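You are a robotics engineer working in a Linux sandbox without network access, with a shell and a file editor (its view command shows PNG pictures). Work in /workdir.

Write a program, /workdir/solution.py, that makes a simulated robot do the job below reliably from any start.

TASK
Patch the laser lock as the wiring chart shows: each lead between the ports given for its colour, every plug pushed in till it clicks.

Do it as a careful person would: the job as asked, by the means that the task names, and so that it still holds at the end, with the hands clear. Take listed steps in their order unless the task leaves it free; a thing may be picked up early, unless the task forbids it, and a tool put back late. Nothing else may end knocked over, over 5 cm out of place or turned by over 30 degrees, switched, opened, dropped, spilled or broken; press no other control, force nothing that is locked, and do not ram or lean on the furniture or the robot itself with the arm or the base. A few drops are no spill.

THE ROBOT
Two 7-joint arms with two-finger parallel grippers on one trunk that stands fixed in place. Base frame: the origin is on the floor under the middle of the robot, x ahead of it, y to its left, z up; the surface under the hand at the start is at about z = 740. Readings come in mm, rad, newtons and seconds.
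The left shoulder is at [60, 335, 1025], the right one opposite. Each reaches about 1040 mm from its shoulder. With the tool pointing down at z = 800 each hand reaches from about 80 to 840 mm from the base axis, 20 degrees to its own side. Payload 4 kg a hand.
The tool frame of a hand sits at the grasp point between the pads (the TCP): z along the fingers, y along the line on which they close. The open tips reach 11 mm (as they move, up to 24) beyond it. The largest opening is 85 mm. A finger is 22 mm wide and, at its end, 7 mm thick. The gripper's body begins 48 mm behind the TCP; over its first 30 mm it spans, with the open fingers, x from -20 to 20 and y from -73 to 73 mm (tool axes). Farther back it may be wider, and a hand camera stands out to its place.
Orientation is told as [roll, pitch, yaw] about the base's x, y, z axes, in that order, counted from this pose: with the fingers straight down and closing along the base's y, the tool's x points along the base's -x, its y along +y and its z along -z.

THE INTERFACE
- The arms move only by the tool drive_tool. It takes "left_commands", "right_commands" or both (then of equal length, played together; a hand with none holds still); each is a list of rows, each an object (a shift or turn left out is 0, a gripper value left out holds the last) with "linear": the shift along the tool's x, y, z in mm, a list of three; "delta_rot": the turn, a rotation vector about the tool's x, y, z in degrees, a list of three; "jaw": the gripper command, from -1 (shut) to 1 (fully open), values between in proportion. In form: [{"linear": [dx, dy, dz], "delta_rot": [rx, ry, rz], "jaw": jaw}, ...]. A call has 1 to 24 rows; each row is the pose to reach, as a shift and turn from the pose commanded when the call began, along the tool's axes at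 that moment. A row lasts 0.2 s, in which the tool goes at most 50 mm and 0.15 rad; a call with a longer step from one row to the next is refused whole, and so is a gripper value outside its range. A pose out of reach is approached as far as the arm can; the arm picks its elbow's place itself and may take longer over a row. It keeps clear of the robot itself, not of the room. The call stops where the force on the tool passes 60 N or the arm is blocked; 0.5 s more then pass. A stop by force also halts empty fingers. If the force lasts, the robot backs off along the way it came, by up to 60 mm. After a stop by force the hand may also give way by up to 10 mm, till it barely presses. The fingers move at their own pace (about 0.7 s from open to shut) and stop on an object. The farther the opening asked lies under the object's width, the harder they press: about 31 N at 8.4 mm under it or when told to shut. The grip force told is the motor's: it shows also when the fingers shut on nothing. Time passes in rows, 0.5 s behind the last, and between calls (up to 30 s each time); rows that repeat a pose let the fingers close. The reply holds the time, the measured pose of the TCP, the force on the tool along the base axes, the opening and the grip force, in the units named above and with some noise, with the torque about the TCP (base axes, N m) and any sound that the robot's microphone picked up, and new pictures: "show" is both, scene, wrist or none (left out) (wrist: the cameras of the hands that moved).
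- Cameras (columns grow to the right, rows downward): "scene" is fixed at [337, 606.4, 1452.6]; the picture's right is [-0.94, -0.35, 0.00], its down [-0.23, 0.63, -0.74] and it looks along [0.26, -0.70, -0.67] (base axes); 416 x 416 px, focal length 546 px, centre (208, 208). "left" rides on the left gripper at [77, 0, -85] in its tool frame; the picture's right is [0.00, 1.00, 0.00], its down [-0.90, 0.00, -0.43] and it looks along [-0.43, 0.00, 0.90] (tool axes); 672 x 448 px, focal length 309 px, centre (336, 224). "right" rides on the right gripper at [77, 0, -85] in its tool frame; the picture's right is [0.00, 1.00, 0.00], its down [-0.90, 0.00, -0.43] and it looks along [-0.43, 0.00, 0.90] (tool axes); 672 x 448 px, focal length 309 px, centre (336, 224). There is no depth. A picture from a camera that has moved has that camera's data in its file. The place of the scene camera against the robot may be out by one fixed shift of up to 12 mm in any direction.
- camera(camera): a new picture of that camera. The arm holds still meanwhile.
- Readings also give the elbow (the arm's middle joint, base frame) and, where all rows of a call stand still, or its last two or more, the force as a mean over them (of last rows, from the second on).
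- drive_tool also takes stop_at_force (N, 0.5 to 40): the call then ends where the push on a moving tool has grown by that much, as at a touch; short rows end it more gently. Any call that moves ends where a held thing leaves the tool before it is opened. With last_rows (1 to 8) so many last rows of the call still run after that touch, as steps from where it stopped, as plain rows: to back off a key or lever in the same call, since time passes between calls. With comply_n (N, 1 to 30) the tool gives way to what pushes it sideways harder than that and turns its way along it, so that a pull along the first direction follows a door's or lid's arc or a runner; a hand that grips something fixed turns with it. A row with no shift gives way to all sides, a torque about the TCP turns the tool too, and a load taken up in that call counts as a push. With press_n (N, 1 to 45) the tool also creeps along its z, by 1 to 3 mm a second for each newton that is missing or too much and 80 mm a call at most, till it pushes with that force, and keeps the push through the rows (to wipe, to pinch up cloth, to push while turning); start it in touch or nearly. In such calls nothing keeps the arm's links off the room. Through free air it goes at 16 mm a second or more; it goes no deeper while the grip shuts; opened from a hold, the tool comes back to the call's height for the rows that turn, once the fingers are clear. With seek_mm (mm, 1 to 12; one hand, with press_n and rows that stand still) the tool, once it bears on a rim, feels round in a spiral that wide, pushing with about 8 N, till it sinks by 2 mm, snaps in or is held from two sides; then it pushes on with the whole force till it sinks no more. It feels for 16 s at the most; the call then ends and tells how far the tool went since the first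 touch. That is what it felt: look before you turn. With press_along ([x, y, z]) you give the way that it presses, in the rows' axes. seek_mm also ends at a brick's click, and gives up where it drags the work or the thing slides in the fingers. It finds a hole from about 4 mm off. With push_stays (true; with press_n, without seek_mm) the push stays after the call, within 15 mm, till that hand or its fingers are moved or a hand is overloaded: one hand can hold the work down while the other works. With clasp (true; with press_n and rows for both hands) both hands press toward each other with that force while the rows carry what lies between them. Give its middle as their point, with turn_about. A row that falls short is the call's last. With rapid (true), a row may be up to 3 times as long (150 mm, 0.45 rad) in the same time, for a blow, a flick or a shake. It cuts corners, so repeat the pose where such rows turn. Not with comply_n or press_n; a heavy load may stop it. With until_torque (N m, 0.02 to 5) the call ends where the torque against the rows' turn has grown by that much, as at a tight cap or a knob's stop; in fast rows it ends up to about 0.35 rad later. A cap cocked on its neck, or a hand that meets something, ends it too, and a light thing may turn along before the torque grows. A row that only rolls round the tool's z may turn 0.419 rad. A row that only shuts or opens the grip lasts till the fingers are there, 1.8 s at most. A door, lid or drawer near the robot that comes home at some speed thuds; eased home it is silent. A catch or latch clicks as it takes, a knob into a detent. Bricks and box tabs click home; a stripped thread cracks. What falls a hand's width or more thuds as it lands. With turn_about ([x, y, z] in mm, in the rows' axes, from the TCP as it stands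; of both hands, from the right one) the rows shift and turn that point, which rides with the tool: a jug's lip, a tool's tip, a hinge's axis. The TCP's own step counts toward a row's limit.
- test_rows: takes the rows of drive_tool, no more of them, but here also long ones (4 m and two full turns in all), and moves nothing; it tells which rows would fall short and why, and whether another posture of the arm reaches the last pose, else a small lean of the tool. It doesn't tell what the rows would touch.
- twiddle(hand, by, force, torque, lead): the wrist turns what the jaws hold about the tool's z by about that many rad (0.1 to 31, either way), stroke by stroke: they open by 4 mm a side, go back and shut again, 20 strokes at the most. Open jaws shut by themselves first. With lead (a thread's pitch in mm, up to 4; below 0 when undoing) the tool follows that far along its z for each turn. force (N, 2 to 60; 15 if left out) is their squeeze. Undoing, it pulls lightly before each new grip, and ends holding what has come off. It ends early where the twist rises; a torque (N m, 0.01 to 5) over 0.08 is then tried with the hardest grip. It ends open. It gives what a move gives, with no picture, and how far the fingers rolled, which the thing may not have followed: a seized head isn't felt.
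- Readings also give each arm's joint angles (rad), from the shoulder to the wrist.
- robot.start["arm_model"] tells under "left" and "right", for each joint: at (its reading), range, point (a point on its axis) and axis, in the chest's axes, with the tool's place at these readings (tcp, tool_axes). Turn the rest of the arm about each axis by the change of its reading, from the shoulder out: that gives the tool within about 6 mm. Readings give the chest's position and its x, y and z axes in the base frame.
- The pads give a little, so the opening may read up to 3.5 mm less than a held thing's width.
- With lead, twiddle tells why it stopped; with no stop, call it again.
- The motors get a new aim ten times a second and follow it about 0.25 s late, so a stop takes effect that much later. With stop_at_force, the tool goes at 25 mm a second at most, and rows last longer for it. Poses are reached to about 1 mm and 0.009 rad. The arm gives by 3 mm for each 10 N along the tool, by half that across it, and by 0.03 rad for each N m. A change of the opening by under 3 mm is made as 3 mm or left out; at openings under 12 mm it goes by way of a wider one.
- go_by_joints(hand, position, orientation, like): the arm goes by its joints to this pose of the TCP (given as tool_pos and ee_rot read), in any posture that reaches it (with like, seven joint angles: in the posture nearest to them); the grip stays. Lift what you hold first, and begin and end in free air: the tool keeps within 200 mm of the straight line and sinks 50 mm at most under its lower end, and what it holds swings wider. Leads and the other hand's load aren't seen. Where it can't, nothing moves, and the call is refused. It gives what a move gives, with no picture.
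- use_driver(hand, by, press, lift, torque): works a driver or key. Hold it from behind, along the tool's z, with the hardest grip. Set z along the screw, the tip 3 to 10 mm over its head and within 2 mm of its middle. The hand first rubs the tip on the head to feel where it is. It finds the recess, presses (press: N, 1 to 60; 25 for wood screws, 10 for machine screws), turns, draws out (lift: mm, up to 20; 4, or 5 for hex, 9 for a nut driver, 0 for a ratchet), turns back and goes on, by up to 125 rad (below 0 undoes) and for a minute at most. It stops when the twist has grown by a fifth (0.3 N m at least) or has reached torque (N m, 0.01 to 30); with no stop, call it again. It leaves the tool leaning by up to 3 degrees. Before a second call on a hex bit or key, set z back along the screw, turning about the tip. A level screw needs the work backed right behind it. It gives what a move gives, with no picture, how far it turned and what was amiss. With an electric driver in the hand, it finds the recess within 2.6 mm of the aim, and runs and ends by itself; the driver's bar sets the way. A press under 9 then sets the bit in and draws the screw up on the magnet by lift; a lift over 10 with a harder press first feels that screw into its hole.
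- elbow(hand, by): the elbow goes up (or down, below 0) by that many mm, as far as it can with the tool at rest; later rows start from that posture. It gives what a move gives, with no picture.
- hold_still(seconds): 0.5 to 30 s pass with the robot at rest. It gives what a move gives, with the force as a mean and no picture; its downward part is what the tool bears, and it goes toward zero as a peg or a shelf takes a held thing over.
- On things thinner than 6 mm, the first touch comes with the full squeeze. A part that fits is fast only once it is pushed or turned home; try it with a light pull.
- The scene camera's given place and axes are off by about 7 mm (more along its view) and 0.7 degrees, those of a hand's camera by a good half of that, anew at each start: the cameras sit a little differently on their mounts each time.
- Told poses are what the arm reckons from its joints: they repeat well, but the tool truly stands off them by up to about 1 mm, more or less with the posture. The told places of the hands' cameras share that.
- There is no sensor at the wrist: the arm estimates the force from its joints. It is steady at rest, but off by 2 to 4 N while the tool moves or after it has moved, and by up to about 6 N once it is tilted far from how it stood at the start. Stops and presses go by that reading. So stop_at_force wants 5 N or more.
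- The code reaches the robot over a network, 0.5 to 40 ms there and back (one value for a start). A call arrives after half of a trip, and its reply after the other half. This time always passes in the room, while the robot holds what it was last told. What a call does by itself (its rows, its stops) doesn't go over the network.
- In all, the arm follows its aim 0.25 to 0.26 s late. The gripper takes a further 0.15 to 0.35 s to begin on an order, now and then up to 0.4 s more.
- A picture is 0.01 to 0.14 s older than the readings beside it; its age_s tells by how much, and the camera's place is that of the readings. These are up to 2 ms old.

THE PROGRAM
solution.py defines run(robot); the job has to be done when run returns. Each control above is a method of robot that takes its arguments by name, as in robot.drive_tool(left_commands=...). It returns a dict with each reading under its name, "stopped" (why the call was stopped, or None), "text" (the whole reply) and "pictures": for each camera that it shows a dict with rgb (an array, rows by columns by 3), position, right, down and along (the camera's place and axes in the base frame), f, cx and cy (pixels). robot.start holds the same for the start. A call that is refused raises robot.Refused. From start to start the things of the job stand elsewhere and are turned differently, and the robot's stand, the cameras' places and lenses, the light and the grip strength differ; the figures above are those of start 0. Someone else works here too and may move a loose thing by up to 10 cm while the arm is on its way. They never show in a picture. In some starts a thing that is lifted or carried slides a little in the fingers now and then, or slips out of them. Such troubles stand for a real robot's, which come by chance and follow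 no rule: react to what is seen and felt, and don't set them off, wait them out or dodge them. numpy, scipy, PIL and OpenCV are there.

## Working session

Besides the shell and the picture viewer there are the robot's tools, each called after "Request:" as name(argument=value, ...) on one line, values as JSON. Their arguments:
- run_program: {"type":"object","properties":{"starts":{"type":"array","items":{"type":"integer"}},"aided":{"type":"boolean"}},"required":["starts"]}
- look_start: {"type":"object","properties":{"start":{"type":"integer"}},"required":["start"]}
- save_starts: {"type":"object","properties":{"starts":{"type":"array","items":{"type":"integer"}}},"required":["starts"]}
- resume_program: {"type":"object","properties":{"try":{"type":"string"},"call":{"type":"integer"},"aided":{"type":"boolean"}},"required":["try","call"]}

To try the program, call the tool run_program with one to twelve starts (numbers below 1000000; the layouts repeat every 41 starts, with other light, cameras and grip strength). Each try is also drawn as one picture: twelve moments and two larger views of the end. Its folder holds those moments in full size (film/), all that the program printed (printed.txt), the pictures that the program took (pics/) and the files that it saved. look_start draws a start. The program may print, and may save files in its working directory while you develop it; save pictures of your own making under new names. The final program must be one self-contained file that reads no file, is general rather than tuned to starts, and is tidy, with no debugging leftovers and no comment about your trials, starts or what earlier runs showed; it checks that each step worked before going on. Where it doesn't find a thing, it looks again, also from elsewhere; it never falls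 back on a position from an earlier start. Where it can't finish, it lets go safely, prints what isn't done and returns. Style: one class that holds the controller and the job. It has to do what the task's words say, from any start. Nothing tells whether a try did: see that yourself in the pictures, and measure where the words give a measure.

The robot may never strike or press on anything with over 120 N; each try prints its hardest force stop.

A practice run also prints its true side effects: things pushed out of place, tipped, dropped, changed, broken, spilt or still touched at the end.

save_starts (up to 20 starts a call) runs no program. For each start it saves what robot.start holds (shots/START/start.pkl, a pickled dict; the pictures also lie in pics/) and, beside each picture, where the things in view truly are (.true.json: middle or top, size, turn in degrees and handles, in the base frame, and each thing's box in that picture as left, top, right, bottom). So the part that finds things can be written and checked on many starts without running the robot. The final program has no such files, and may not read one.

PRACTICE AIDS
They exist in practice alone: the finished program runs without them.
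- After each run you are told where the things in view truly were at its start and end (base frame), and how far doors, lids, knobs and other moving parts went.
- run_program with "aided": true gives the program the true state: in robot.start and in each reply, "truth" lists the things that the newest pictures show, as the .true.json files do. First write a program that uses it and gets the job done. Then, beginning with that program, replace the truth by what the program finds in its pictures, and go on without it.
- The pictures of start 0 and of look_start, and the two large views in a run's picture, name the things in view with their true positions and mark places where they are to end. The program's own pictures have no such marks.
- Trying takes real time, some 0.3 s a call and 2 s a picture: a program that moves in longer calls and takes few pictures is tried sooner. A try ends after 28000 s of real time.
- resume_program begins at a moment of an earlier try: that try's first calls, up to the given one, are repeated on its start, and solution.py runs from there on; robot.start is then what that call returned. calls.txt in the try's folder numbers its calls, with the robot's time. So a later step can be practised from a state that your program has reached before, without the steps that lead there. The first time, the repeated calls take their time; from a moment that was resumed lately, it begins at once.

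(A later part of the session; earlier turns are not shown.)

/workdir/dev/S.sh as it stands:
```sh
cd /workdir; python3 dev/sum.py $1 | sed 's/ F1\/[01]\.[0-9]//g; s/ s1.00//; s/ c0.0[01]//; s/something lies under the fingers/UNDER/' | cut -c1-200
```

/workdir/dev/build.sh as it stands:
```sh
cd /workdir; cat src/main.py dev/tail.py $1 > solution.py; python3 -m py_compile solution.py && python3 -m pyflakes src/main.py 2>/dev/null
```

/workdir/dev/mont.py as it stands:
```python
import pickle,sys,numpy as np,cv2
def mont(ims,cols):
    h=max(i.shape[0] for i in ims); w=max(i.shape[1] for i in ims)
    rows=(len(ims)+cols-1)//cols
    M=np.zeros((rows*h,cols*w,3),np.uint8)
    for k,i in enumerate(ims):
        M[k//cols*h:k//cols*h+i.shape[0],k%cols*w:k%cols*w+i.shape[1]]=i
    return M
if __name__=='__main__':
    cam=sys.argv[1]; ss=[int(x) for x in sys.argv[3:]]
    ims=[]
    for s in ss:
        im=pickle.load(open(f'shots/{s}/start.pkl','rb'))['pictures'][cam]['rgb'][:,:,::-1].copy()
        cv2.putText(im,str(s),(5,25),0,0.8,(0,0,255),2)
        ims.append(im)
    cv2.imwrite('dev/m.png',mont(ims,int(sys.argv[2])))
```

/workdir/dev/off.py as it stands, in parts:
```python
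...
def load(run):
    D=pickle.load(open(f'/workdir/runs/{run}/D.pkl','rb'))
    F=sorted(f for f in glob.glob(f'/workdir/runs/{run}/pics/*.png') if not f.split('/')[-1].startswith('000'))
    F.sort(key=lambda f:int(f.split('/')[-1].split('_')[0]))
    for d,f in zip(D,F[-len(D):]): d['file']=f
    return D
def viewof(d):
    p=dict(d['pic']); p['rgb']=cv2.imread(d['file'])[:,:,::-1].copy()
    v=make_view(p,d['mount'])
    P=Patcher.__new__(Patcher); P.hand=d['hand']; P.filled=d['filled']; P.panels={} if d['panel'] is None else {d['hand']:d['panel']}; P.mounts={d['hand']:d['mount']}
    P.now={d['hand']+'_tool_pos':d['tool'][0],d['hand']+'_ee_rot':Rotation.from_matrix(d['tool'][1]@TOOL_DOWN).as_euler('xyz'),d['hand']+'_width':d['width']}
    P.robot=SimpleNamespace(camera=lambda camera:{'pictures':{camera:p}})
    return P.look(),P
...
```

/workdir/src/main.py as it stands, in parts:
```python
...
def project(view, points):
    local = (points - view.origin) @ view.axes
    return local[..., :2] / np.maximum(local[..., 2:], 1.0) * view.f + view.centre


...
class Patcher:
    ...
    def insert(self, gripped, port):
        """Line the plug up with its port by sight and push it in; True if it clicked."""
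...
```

Request:
run_program(starts=[100,101,102,103,104,105])

```text
start 100: the program ran to its end; ended at 579 s after 374 calls; force stops 0; side effects: none; picture: runs/031_start100/film.png
truly, at the start (base frame, mm): yellow patch lead middle [345.0, 3.0, 743.0]; yellow plug middle [456.0, 29.0, 746.0], turned -94.0 degrees; yellow plug middle [452.0, -37.0, 746.0], turned -94.0 degrees; blue patch lead middle [346.0, 181.0, 743.0]; blue plug middle [460.0, 194.0, 746.0], turned -100.0 degrees; blue plug middle [448.0, 129.0, 746.0], turned -100.0 degrees; green patch lead middle [325.0, -305.0, 743.0]; green plug middle [424.0, -248.0, 746.0], turned -77.0 degrees; green plug middle [439.0, -313.0, 746.0], turned -77.0 degrees; red patch lead middle [343.0, -154.0, 743.0]; red plug middle [456.0, -134.0, 746.0], turned -96.0 degrees; red plug middle [449.0, -199.0, 746.0], turned -96.0 degrees; coil spacer middle [580.0, -437.0, 779.0], turned -90.0 degrees; lock chassis middle [618.0, -82.0, 790.0], turned -89.0 degrees; coil spacer middle [580.0, -485.0, 779.0], turned -90.0 degrees; trap coil middle [450.0, -479.0, 749.0], turned -86.0 degrees
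truly, at the end (base frame, mm): yellow patch lead middle [430.0, 5.0, 762.0]; yellow plug middle [533.0, 77.0, 782.0], turned -89.0 degrees; yellow plug middle [536.0, -61.0, 782.0], turned -89.0 degrees; blue patch lead middle [427.0, 3.0, 763.0]; blue plug middle [534.0, 31.0, 782.0], turned -89.0 degrees; blue plug middle [535.0, -15.0, 782.0], turned -89.0 degrees; green patch lead middle [431.0, -154.0, 762.0]; green plug middle [537.0, -107.0, 782.0], turned -89.0 degrees; green plug middle [539.0, -199.0, 782.0], turned -89.0 degrees; red patch lead middle [433.0, -208.0, 762.0]; red plug middle [538.0, -153.0, 782.0], turned -89.0 degrees; red plug middle [540.0, -245.0, 781.0], turned -89.0 degrees; heat shield middle [540.0, 385.0, 797.0], turned -90.0 degrees; steel nozzle middle [415.0, 360.0, 762.0], turned -90.0 degrees; nozzle gasket middle [395.0, 440.0, 759.0], turned -90.0 degrees; coil spacer middle [580.0, -437.0, 779.0], turned -90.0 degrees
8 filled; t 578.6 ; notes 5

start 101: the program ran to its end; ended at 707 s after 450 calls; force stops 0; side effects: none; picture: runs/031_start101/film.png
truly, at the start (base frame, mm): yellow patch lead middle [268.0, -14.0, 743.0]; yellow plug middle [372.0, 33.0, 746.0], turned -82.0 degrees; yellow plug middle [381.0, -32.0, 746.0], turned -82.0 degrees; blue patch lead middle [327.0, 176.0, 743.0]; blue plug middle [441.0, 178.0, 746.0], turned -106.0 degrees; blue plug middle [423.0, 114.0, 746.0], turned -106.0 degrees; green patch lead middle [286.0, -203.0, 743.0]; green plug middle [400.0, -199.0, 747.0], turned -105.0 degrees; green plug middle [383.0, -263.0, 746.0], turned -105.0 degrees; red patch lead middle [296.0, -173.0, 745.0]; red plug middle [366.0, -89.0, 746.0], turned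 -64.0 degrees; red plug middle [413.0, -145.0, 746.0], turned -59.0 degrees; coil spacer middle [530.0, -437.0, 779.0], turned -90.0 degrees; coil spacer middle [530.0, -485.0, 779.0], turned -90.0 degrees; trap coil middle [400.0, -479.0, 749.0], turned -86.0 degrees; spacer stand middle [530.0, -485.0, 751.0], turned -90.0 degrees
truly, at the end (base frame, mm): yellow patch lead middle [397.0, 15.0, 763.0]; yellow plug middle [496.0, 106.0, 781.0], turned -90.0 degrees; yellow plug middle [496.0, -32.0, 781.0], turned -88.0 degrees; blue patch lead middle [411.0, 81.0, 779.0]; blue plug middle [496.0, 14.0, 781.0], turned -90.0 degrees; blue plug middle [495.0, 60.0, 781.0], turned -66.0 degrees; green patch lead middle [409.0, -97.0, 765.0]; green plug middle [496.0, -169.0, 781.0], turned -92.0 degrees; green plug middle [495.0, -78.0, 781.0], turned -90.0 degrees; red patch lead middle [423.0, -118.0, 773.0]; red plug middle [495.0, -124.0, 781.0], turned -88.0 degrees; red plug middle [496.0, -216.0, 781.0], turned -91.0 degrees; heat shield middle [490.0, 385.0, 797.0], turned -90.0 degrees; coil spacer middle [530.0, -437.0, 779.0], turned -90.0 degrees; coil spacer middle [530.0, -485.0, 779.0], turned -90.0 degrees; steel nozzle middle [365.0, 360.0, 762.0], turned -90.0 degrees
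8 filled; t 707.1 ; notes 7

start 102: the program ran to its end; ended at 619 s after 385 calls; force stops 0; side effects: none; picture: runs/031_start102/film.png
truly, at the start (base frame, mm): yellow patch lead middle [329.0, -42.0, 743.0]; yellow plug middle [419.0, 28.0, 746.0], turned -69.0 degrees; yellow plug middle [443.0, -33.0, 746.0], turned -69.0 degrees; blue patch lead middle [281.0, 152.0, 743.0]; blue plug middle [395.0, 146.0, 746.0], turned -110.0 degrees; blue plug middle [372.0, 84.0, 746.0], turned -110.0 degrees; green patch lead middle [333.0, -360.0, 743.0]; green plug middle [436.0, -312.0, 746.0], turned -82.0 degrees; green plug middle [445.0, -378.0, 746.0], turned -82.0 degrees; red patch lead middle [312.0, -204.0, 743.0]; red plug middle [388.0, -119.0, 746.0], turned -59.0 degrees; red plug middle [423.0, -175.0, 746.0], turned -59.0 degrees; coil spacer middle [530.0, -487.0, 779.0], turned -90.0 degrees; heat shield middle [490.0, 335.0, 797.0], turned -90.0 degrees; lock chassis middle [578.0, -105.0, 790.0], turned -90.0 degrees; steel nozzle middle [365.0, 310.0, 762.0], turned -90.0 degrees
truly, at the end (base frame, mm): yellow patch lead middle [391.0, -13.0, 762.0]; yellow plug middle [495.0, 56.0, 782.0], turned -89.0 degrees; yellow plug middle [496.0, -82.0, 782.0], turned -90.0 degrees; blue patch lead middle [388.0, -16.0, 764.0]; blue plug middle [496.0, 10.0, 782.0], turned -90.0 degrees; blue plug middle [496.0, -36.0, 782.0], turned -90.0 degrees; green patch lead middle [388.0, -172.0, 763.0]; green plug middle [496.0, -128.0, 782.0], turned -89.0 degrees; green plug middle [494.0, -220.0, 782.0], turned -90.0 degrees; red patch lead middle [389.0, -216.0, 761.0]; red plug middle [496.0, -174.0, 782.0],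 turned -90.0 degrees; red plug middle [495.0, -266.0, 781.0], turned -90.0 degrees; heat shield middle [490.0, 335.0, 797.0], turned -90.0 degrees; coil spacer middle [530.0, -487.0, 779.0], turned -90.0 degrees; steel nozzle middle [365.0, 310.0, 762.0], turned -90.0 degrees; coil spacer middle [530.0, -535.0, 779.0], turned -90.0 degrees
8 filled; t 618.7 ; notes 5

start 103: the program ran to its end; ended at 610 s after 387 calls; force stops 0; side effects: none; picture: runs/031_start103/film.png
truly, at the start (base frame, mm): yellow patch lead middle [317.0, 92.0, 743.0]; yellow plug middle [430.0, 114.0, 746.0], turned -96.0 degrees; yellow plug middle [423.0, 48.0, 746.0], turned -96.0 degrees; blue patch lead middle [364.0, 254.0, 743.0]; blue plug middle [477.0, 272.0, 746.0], turned -98.0 degrees; blue plug middle [468.0, 207.0, 746.0], turned -98.0 degrees; green patch lead middle [341.0, -153.0, 743.0]; green plug middle [453.0, -132.0, 746.0], turned -96.0 degrees; green plug middle [446.0, -198.0, 746.0], turned -96.0 degrees; red patch lead middle [365.0, -39.0, 743.0]; red plug middle [470.0, 6.0, 746.0], turned -84.0 degrees; red plug middle [478.0, -60.0, 746.0], turned -84.0 degrees; heat shield middle [540.0, 485.0, 797.0], turned -90.0 degrees; steel nozzle middle [415.0, 460.0, 762.0], turned -90.0 degrees; coil spacer middle [580.0, -337.0, 779.0], turned -90.0 degrees; nozzle gasket middle [395.0, 540.0, 759.0], turned -90.0 degrees
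truly, at the end (base frame, mm): yellow patch lead middle [440.0, 183.0, 764.0]; yellow plug middle [542.0, 110.0, 782.0], turned -92.0 degrees; blue patch lead middle [437.0, 177.0, 760.0]; blue plug middle [545.0, 202.0, 781.0], turned -92.0 degrees; blue plug middle [542.0, 156.0, 781.0], turned -91.0 degrees; green patch lead middle [431.0, 23.0, 763.0]; green plug middle [539.0, 64.0, 782.0], turned -92.0 degrees; green plug middle [536.0, -28.0, 782.0], turned -92.0 degrees; red patch lead middle [430.0, -21.0, 761.0]; red plug middle [538.0, 18.0, 782.0], turned -92.0 degrees; red plug middle [534.0, -74.0, 782.0], turned -93.0 degrees; trap coil middle [450.0, -379.0, 749.0], turned -86.0 degrees; coil spacer middle [580.0, -385.0, 779.0], turned -90.0 degrees; coil spacer middle [580.0, -433.0, 779.0], turned -90.0 degrees; coil spacer middle [580.0, -337.0, 779.0], turned -90.0 degrees; spacer stand middle [580.0, -385.0, 751.0], turned -90.0 degrees
8 filled; t 609.6 ; notes 6

start 104: the program ran to its end; ended at 581 s after 371 calls; force stops 0; side effects: none; picture: runs/031_start104/film.png
truly, at the start (base frame, mm): yellow patch lead middle [305.0, -26.0, 743.0]; yellow plug middle [414.0, 6.0, 746.0], turned -90.0 degrees; yellow plug middle [414.0, -60.0, 746.0], turned -90.0 degrees; blue patch lead middle [278.0, 186.0, 743.0]; blue plug middle [388.0, 154.0, 746.0], turned -123.0 degrees; blue plug middle [352.0, 98.0, 746.0], turned -123.0 degrees; green patch lead middle [323.0, -280.0, 743.0]; green plug middle [413.0, -209.0, 746.0], turned -69.0 degrees; green plug middle [437.0, -271.0, 746.0], turned -69.0 degrees; red patch lead middle [292.0, -117.0, 743.0]; red plug middle [405.0, -94.0, 746.0], turned -95.0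 degrees; red plug middle [398.0, -159.0, 746.0], turned -95.0 degrees; lock chassis middle [574.0, -30.0, 790.0], turned -89.0 degrees; heat shield middle [490.0, 385.0, 797.0], turned -90.0 degrees; wiring chart middle [781.0, -55.0, 898.0], turned -90.0 degrees; steel nozzle middle [365.0, 360.0, 762.0], turned -90.0 degrees
truly, at the end (base frame, mm): yellow patch lead middle [386.0, 58.0, 763.0]; yellow plug middle [490.0, 129.0, 782.0], turned -89.0 degrees; yellow plug middle [492.0, -8.0, 782.0], turned -90.0 degrees; blue patch lead middle [385.0, 46.0, 761.0]; blue plug middle [491.0, 83.0, 782.0], turned -88.0 degrees; blue plug middle [491.0, 37.0, 782.0], turned -89.0 degrees; green patch lead middle [386.0, -102.0, 763.0]; green plug middle [492.0, -55.0, 782.0], turned -89.0 degrees; green plug middle [495.0, -146.0, 782.0], turned -89.0 degrees; red patch lead middle [388.0, -146.0, 761.0]; red plug middle [494.0, -100.0, 781.0], turned -89.0 degrees; red plug middle [495.0, -192.0, 782.0], turned -89.0 degrees; heat shield middle [490.0, 385.0, 797.0], turned -90.0 degrees; coil spacer middle [530.0, -437.0, 779.0], turned -90.0 degrees; coil spacer middle [530.0, -485.0, 779.0], turned -90.0 degrees; steel nozzle middle [365.0, 360.0, 762.0], turned -90.0 degrees
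8 filled; t 580.7 ; notes 5

start 105: the program ran to its end; ended at 1258 s after 888 calls; force stops 0; side effects: none; picture: runs/031_start105/film.png
truly, at the start (base frame, mm): yellow patch lead middle [267.0, -47.0, 743.0]; yellow plug middle [381.0, -53.0, 746.0], turned -109.0 degrees; yellow plug middle [359.0, -115.0, 746.0], turned -107.0 degrees; blue patch lead middle [282.0, 172.0, 743.0]; blue plug middle [387.0, 218.0, 746.0], turned -83.0 degrees; blue plug middle [395.0, 153.0, 746.0], turned -83.0 degrees; green patch lead middle [326.0, -251.0, 743.0]; green plug middle [439.0, -269.0, 746.0], turned -116.0 degrees; green plug middle [410.0, -328.0, 746.0], turned -116.0 degrees; red patch lead middle [322.0, -114.0, 744.0]; red plug middle [435.0, -98.0, 746.0], turned -96.0 degrees; red plug middle [425.0, -164.0, 746.0], turned -100.0 degrees; coil spacer middle [530.0, -437.0, 779.0], turned -90.0 degrees; coil spacer middle [530.0, -485.0, 779.0], turned -90.0 degrees; trap coil middle [400.0, -479.0, 749.0], turned -86.0 degrees; coil spacer middle [530.0, -533.0, 779.0], turned -90.0 degrees
truly, at the end (base frame, mm): yellow patch lead middle [402.0, -38.0, 759.0]; yellow plug middle [499.0, 50.0, 781.0], turned -90.0 degrees; yellow plug middle [495.0, -88.0, 782.0], turned -89.0 degrees; blue patch lead middle [399.0, 6.0, 765.0]; blue plug middle [497.0, -41.0, 782.0], turned -93.0 degrees; blue plug middle [498.0, 4.0, 782.0], turned -90.0 degrees; green patch lead middle [382.0, -207.0, 756.0]; green plug middle [470.0, -216.0, 754.0], turned -90.0 degrees; green plug middle [493.0, -224.0, 782.0], turned -94.0 degrees; red patch lead middle [386.0, -226.0, 763.0]; red plug middle [494.0, -179.0, 782.0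], turned -91.0 degrees; red plug middle [492.0, -271.0, 782.0], turned -91.0 degrees; heat shield middle [490.0, 385.0, 797.0], turned -90.0 degrees; coil spacer middle [530.0, -437.0, 779.0], turned -90.0 degrees; coil spacer middle [530.0, -485.0, 779.0], turned -90.0 degrees; steel nozzle middle [365.0, 360.0, 762.0], turned -90.0 degrees
7 filled; t 1258.4 ; notes 22
```

```bash
cd /workdir; bash dev/S.sh 031 | sed -n '/start101/,/start102/p;/start105/,$p'
```

```text
== 031_start101
 WIRING ok
 #29 y[380, -33] y8 ->4l H(-5,20,-12) !#42 DEVDROP.
 #48 y[426, -30] y19 ->4l H(-5,21,-11) THUD#61 !#61 DEVDROP.
 #67 y[435, -27] y22 ->4l H(-5,20,-11) !#80 DEVDROP.
 #86 y[452, -27] y26 ->4l H(-5,21,-10) H(-6,21,-11) F11 adv2 SHORT H(-5,21,-15) G4:6.9 PRESS PINCH7 F20 adv7 ok
 #128 b[440, 179] y-16 ->2l H(-5,21,-9) !#142 DEVDROP.
 #148 g[383, -264] y-14 ->7r H(-6,22,-11) THUD#162 !#162 DEVDROP.
 #168 b[445, 64] y-2 ->3l H(-6,20,-11) H(-5,20,-12) F16 adv8 ok
 #197 b[430, 106] y47 ->2l H(-5,20,-11) H(-6,21,-11) F13 adv8 ok
 #224 r[413, -146] y30 c0.06 ->8r STOP#232 H(-4,26,-11) H(-5,26,-11) STOP#244 F10 adv10 SHORT !#245 the red plug slipped in the fingers. G8:9.8 PRESS PINCH7 STOP#257 G8:None
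 #267 r[364, -91] y33 c0.09 ->6r H(-5,21,-12) H(-5,21,-11) F11 adv8 ok
 #295 g[402, -200] y24 s0.90 c0.22 ->7r H(-7,23,-5) H(-7,23,-3) F20 adv10 ok
 #327 r[464, -202] y-46 c0.17 ->8r TUG STOP#332
 #341 r[387, -166] y-8 s0.83 c0.33 ->8r !#347 the red plug is no longer where it was.
 #354 r[419, -180] y1 c0.09 ->8r H(-5,21,-11) H(-5,21,-11) F23 adv8 ok
 #383 y[372, 21] y64 s0.68 c0.16 ->1r H(-8,22,-10) H(-8,22,-11) F19 adv9 ok
 #417 g[418, -121] y25 s0.67 c0.06 ->5r H(-6,19,-19) H(-6,19,-19) F17 adv8 ok G1:0.3 G2:0.5 G3:0.1 G4:0.2 G5:1.7 G6:1.6 G7:1.1 G8:0.5
== 031_start102
== 031_start105
 WIRING ok
 #29 b[394, 151] y7 ->2l H(-5,22,-10) H(-5,22,-10) F8 adv3 SHORT H(-5,22,-12) G2:5.6 PRESS PINCH7 F17 adv6 ok
 #70 y[381, -54] y-18 ->1l H(-5,21,-12) H(-5,21,-10) F17 adv8 ok
 #98 b[391, 210] y56 ->3l H(-6,22,-10) H(-5,22,-17) F11 adv6 ok
 #125 g[410, -329] y-26 ->7r H(-5,20,-12) H(-5,20,-10) F18 adv8 ok
 #154 y[355, -121] y-37 ->4r H(-4,20,-11) THUD#167 !#167 DEVDROP.
 #173 y[414, -128] y-43 ->4r H(-5,21,-11) !#186 DEVDROP.
 #192 g[442, -263] y-49 s0.80 c0.03 ->5r H(-4,23,-19) !#205 DEVDROP.
 #211 r[424, -163] y-22 ->8r H(-5,21,-12) H(-4,21,-11) F17 adv8 ok
 #240 r[436, -91] y-28 s0.77 c0.19 ->6r H(-4,21,-12) !#255 DEVDROP.
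 #261 y[481, -140] y-19 ->4r STOP#270 !#270 the plug could not be carried on.
 #276 y[481, -141] y-20 ->4r H(-5,21,-11) H(-5,21,-10) F12 adv7 ok
 #304 r[430, -91] y18 s0.92 c0.20 ->6r H(-6,21,-12) !#322 DEVDROP.
 #328 r[465, -174] y-3 ->6r H(-6,21,-10) H(-5,21,-10) F11 adv8 ok
 #362 g[476, -232] y20 s0.82 c0.06 ->5r TUG !#368 the green plug is not where it was seen.
 #379 g[476, -233] y20 s0.82 c0.06 ->5r TUG STOP#389 STOP#392 !#392 the green lead is caught. STOP#393
 #421 g[469, -220] y-40 s0.73 c0.04 ->5r TUG STOP#429 !#429 the green lead is caught.
 #455 g[475, -224] y28 s0.71 c0.14 ->5r TUG !#460 the green plug is not where it was seen.
 #486 g[474, -223] y31 s0.66 c0.15 ->5r TUG !#491 the green plug is not where it was seen.
 #517 g[478, -225] y40 s0.73 c0.21 ->5r TUG !#522 the green plug is not where it was seen.
 #548 g[475, -225] y29 s0.68 c0.14 ->5r TUG !#553 the green plug is not where it was seen. G1:1.2 G2:0.3 G3:0.4 G4:1.5 G5:None G6:0.8 G7:0.6 G8:0.6
 #607 g[475, -224] y28 s0.69 c0.14 ->5r TUG !#612 the green plug is not where it was seen.
 #638 g[475, -224] y27 s0.74 c0.14 ->5r TUG !#643 the green plug is not where it was seen.
 #669 g[475, -225] y27 s0.70 c0.14 ->5r TUG !#674 the green plug is not where it was seen.
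 #700 g[475, -224] y28 s0.71 c0.15 ->5r TUG !#705 the green plug is not where it was seen. G1:1.0 G2:0.1 G3:0.3 G4:1.5 G5:None G6:1.0 G7:0.6 G8:0.7
 #759 g[475, -224] y28 s0.72 c0.14 ->5r TUG !#764 the green plug is not where it was seen.
 #790 g[475, -225] y28 s0.68 c0.14 ->5r TUG !#795 the green plug is not where it was seen.
 #821 g[475, -225] y27 s0.73 c0.14 ->5r TUG !#826 the green plug is not where it was seen.
 #852 g[475, -225] y28 s0.72 c0.14 ->5r TUG !#857 the green plug is not where it was seen. G1:1.0 G2:0.2 G3:0.3 G4:1.5 G5:None G6:1.0 G7:0.8 G8:0.9 !#886 Not done: the green plug is not home in SERVO 
```

View /workdir/runs/031_start101/film.png

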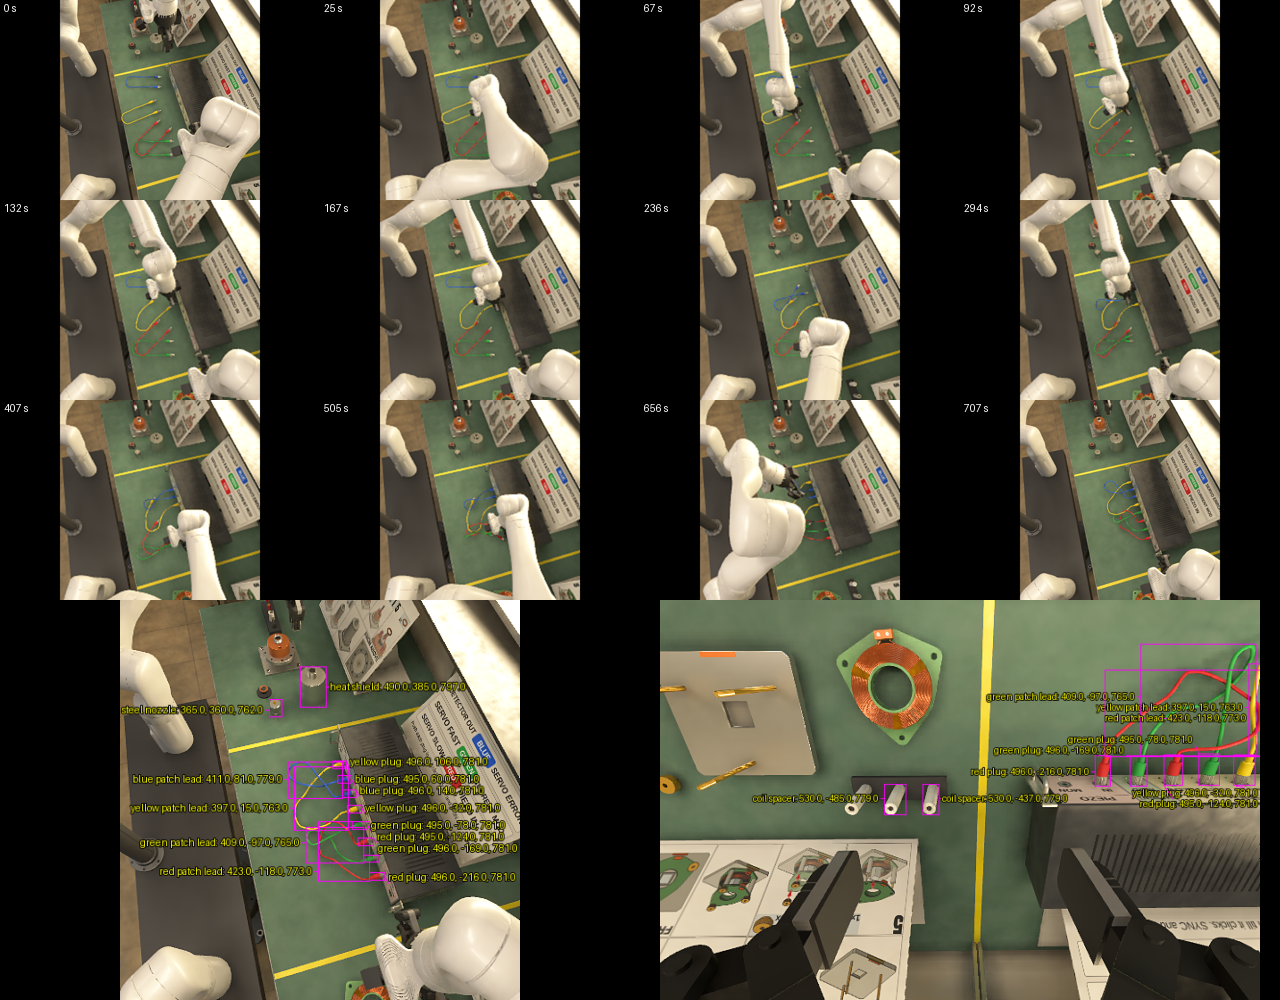

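```bash
cd /workdir; cat dev/off.py | head -40; cat dev/s1.py; ls runs/031_start105/pics | wc -l; grep -n "LOOK\|CHOOSE\|seen\|PRINT" runs/031_start105/log.txt | awk -F: '$1>0' | sed -n '/#32[0-9]/,/#52[0-9]/p' | cut -c1-200 | head -90
```

```text
import sys,pickle,glob,json
sys.path.insert(0,'/workdir/src'); sys.path.insert(0,'/workdir/dev')
from main import *
from mont import mont
np.set_printoptions(suppress=True,precision=1,linewidth=200)
def load(run):
    D=pickle.load(open(f'/workdir/runs/{run}/D.pkl','rb'))
    F=sorted(f for f in glob.glob(f'/workdir/runs/{run}/pics/*.png') if not f.split('/')[-1].startswith('000'))
    F.sort(key=lambda f:int(f.split('/')[-1].split('_')[0]))
    for d,f in zip(D,F[-len(D):]): d['file']=f
    return D
def viewof(d):
    p=dict(d['pic']); p['rgb']=cv2.imread(d['file'])[:,:,::-1].copy()
    v=make_view(p,d['mount'])
    P=Patcher.__new__(Patcher); P.hand=d['hand']; P.filled=d['filled']; P.panels={} if d['panel'] is None else {d['hand']:d['panel']}; P.mounts={d['hand']:d['mount']}
    P.now={d['hand']+'_tool_pos':d['tool'][0],d['hand']+'_ee_rot':Rotation.from_matrix(d['tool'][1]@TOOL_DOWN).as_euler('xyz'),d['hand']+'_width':d['width']}
    P.robot=SimpleNamespace(camera=lambda camera:{'pictures':{camera:p}})
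    return P.look(),P
def overlay(v,plug,z=5,size=(70,120)):
    size=np.array(size); corner=np.round(project(v,plug.centre-8*plug.axes[:,0])-size/2).astype(int)
    im=cv2.getRectSubPix(v.rgb[:,:,::-1].copy(),tuple(size),tuple(corner+(size-1)/2))
    cov=coverage(v,plug.colour,corner,size); dr=draw_plug(v,plug.centre,plug.axes,corner,size)
    up=lambda a:cv2.resize(a,None,fx=z,fy=z,interpolation=cv2.INTER_CUBIC)
    a=up(im); b=up((np.dstack([cov]*3)*255).astype(np.uint8))
    cs,_=cv2.findContours((up(dr)>.5).astype(np.uint8),cv2.RETR_LIST,cv2.CHAIN_APPROX_NONE)
    for x in(a,b): cv2.drawContours(x,cs,-1,(255,0,255),1)
    return np.hstack([a,b])[::-1,::-1].copy()
import sys
from off import *
D=load(sys.argv[1]); calls=[int(a) for a in sys.argv[2:]]
ims=[cv2.imread(d['file'])[::-1,::-1] for d in D if d['call'] in calls]
while len(ims)%2: ims.append(ims[0]*0)
cv2.imwrite('/tmp/a.png',np.vstack([np.hstack(ims[i:i+2]) for i in range(0,len(ims),2)]))
578
441:      #326 LOOK find_panel
444:      #328 LOOK survey
445:   seen red [ 465.1 -174.5  746.5] yaw -3 pitch 0.1 score 1.00 0.001 
446:CHOOSE red [ 465.1 -174.5  746.5] yaw -3 pitch 0.1 score 1.00 0.001  6 right #328
448:      #330 LOOK sight_plug
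452:      #334 LOOK pick
456:      #338 LOOK bring
462:      #343 LOOK insert
477:      #355 LOOK find_panel
480:      #357 LOOK survey
482:      #359 LOOK survey
485:      #362 LOOK survey
486:   seen green [ 475.7 -232.4  746.5] yaw 20 pitch -0.1 score 0.82 0.061 
487:CHOOSE green [ 475.7 -232.4  746.5] yaw 20 pitch -0.1 score 0.82 0.061  5 right #362
491:      #365 LOOK sight_plug
493:      #367 LOOK sight_plug
495:      #369 LOOK sight_plug
496:PRINT Trying again: the green plug is not where it was seen.
499:      #372 LOOK find_panel
502:      #374 LOOK survey
504:      #376 LOOK survey
507:      #379 LOOK survey
508:   seen green [ 476.  -232.9  746.4] yaw 20 pitch -0.1 score 0.82 0.055 
509:CHOOSE green [ 476.  -232.9  746.4] yaw 20 pitch -0.1 score 0.82 0.055  5 right #379
513:      #382 LOOK sight_plug
515:      #384 LOOK sight_plug
517:      #386 LOOK sight_plug
524:PRINT Trying again: the green lead is caught.
531:      #399 LOOK find_panel
534:      #401 LOOK survey
536:      #403 LOOK survey
539:      #406 LOOK survey
542:      #409 LOOK survey
545:      #412 LOOK survey
548:      #415 LOOK survey
551:      #418 LOOK survey
554:      #421 LOOK survey
555:   seen green [ 469.4 -220.4  746.6] yaw -40 pitch -0.9 score 0.73 0.041 
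556:CHOOSE green [ 469.4 -220.4  746.6] yaw -40 pitch -0.9 score 0.73 0.041  5 right #421
559:      #423 LOOK sight_plug
566:PRINT Trying again: the green lead is caught.
570:      #433 LOOK find_panel
573:      #435 LOOK survey
575:      #437 LOOK survey
578:      #440 LOOK survey
581:      #443 LOOK survey
584:      #446 LOOK survey
587:      #449 LOOK survey
590:      #452 LOOK survey
593:      #455 LOOK survey
594:   seen green [ 475.1 -224.2  746.6] yaw 28 pitch -0.8 score 0.71 0.143 
595:CHOOSE green [ 475.1 -224.2  746.6] yaw 28 pitch -0.8 score 0.71 0.143  5 right #455
598:      #457 LOOK sight_plug
600:      #459 LOOK sight_plug
602:      #461 LOOK sight_plug
603:PRINT Trying again: the green plug is not where it was seen.
606:      #464 LOOK find_panel
609:      #466 LOOK survey
611:      #468 LOOK survey
614:      #471 LOOK survey
617:      #474 LOOK survey
620:      #477 LOOK survey
623:      #480 LOOK survey
626:      #483 LOOK survey
629:      #486 LOOK survey
630:   seen green [ 474.5 -223.3  746.8] yaw 31 pitch -0.4 score 0.66 0.149 
631:CHOOSE green [ 474.5 -223.3  746.8] yaw 31 pitch -0.4 score 0.66 0.149  5 right #486
634:      #488 LOOK sight_plug
636:      #490 LOOK sight_plug
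638:      #492 LOOK sight_plug
639:PRINT Trying again: the green plug is not where it was seen.
642:      #495 LOOK find_panel
645:      #497 LOOK survey
647:      #499 LOOK survey
650:      #502 LOOK survey
653:      #505 LOOK survey
656:      #508 LOOK survey
659:      #511 LOOK survey
662:      #514 LOOK survey
665:      #517 LOOK survey
666:   seen green [ 477.9 -224.7  746.5] yaw 40 pitch -0.3 score 0.73 0.213 
667:CHOOSE green [ 477.9 -224.7  746.5] yaw 40 pitch -0.3 score 0.73 0.213  5 right #517
670:      #519 LOOK sight_plug
672:      #521 LOOK sight_plug
```

```bash
cd /workdir/dev; cat > /tmp/c.py <<'EOF'
import sys; sys.path.insert(0,'/workdir/dev')
from off import *
D=load(sys.argv[1]); c=np.array(eval(sys.argv[2])); calls=[int(a) for a in sys.argv[3:]]
ims=[]
for d in D:
    if d['call'] in calls:
        v,P=viewof(d); uv=project(v,c); s=int(np.clip(130*v.f/np.linalg.norm(c-v.origin),60,400))
        im=cv2.getRectSubPix(v.rgb[:,:,::-1].copy(),(s,s),tuple(uv))[::-1,::-1]
        im=cv2.resize(im,(400,400),interpolation=cv2.INTER_CUBIC); cv2.putText(im,str(d['call']),(5,20),0,.7,(255,255,255),2); ims.append(im)
while len(ims)%4: ims.append(ims[0]*0)
cv2.imwrite('/tmp/a.png',np.vstack([np.hstack(ims[i:i+4]) for i in range(0,len(ims),4)]))
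EOF
cp /tmp/c.py crop.py; python3 crop.py 031_start105 "[460,-225,750.]" 328 357 362 365 386 401 423 457
```

```text
(no output)
```

View /tmp/a.png

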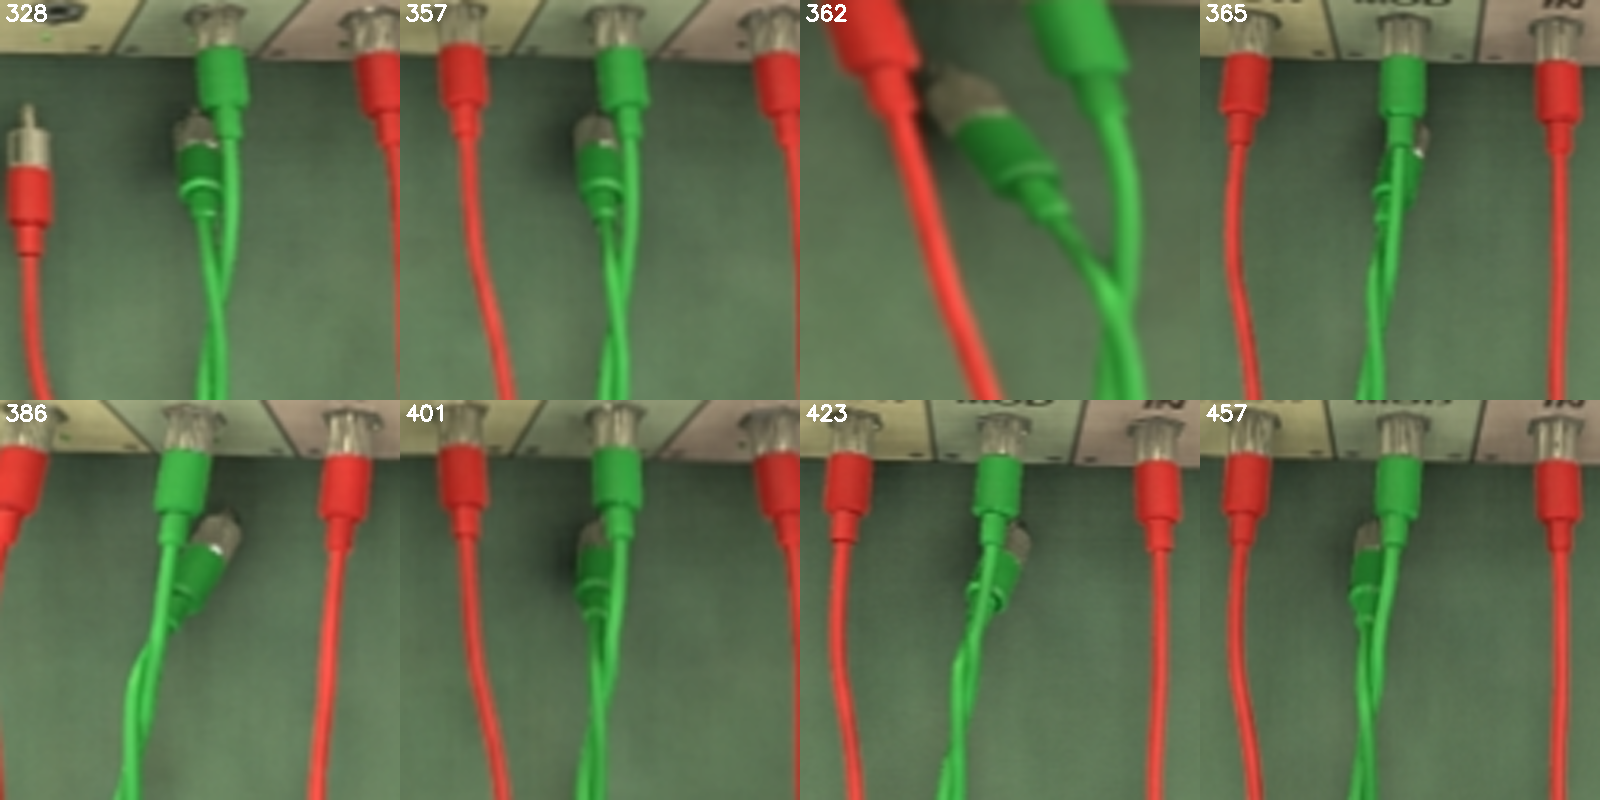

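```bash
cd /workdir; cp src/main.py src/v9.py; bash dev/build.sh; tail -3 solution.py
```

```text
    finally:
        open('log.txt', 'w').write('\n'.join(LOG) + '\n'); pickle.dump(d.D, open('D.pkl', 'wb'))
        real(len(d.filled), 'filled; t', d.now['time_s'], '; notes', sum(l.startswith('PRINT') for l in LOG))
```

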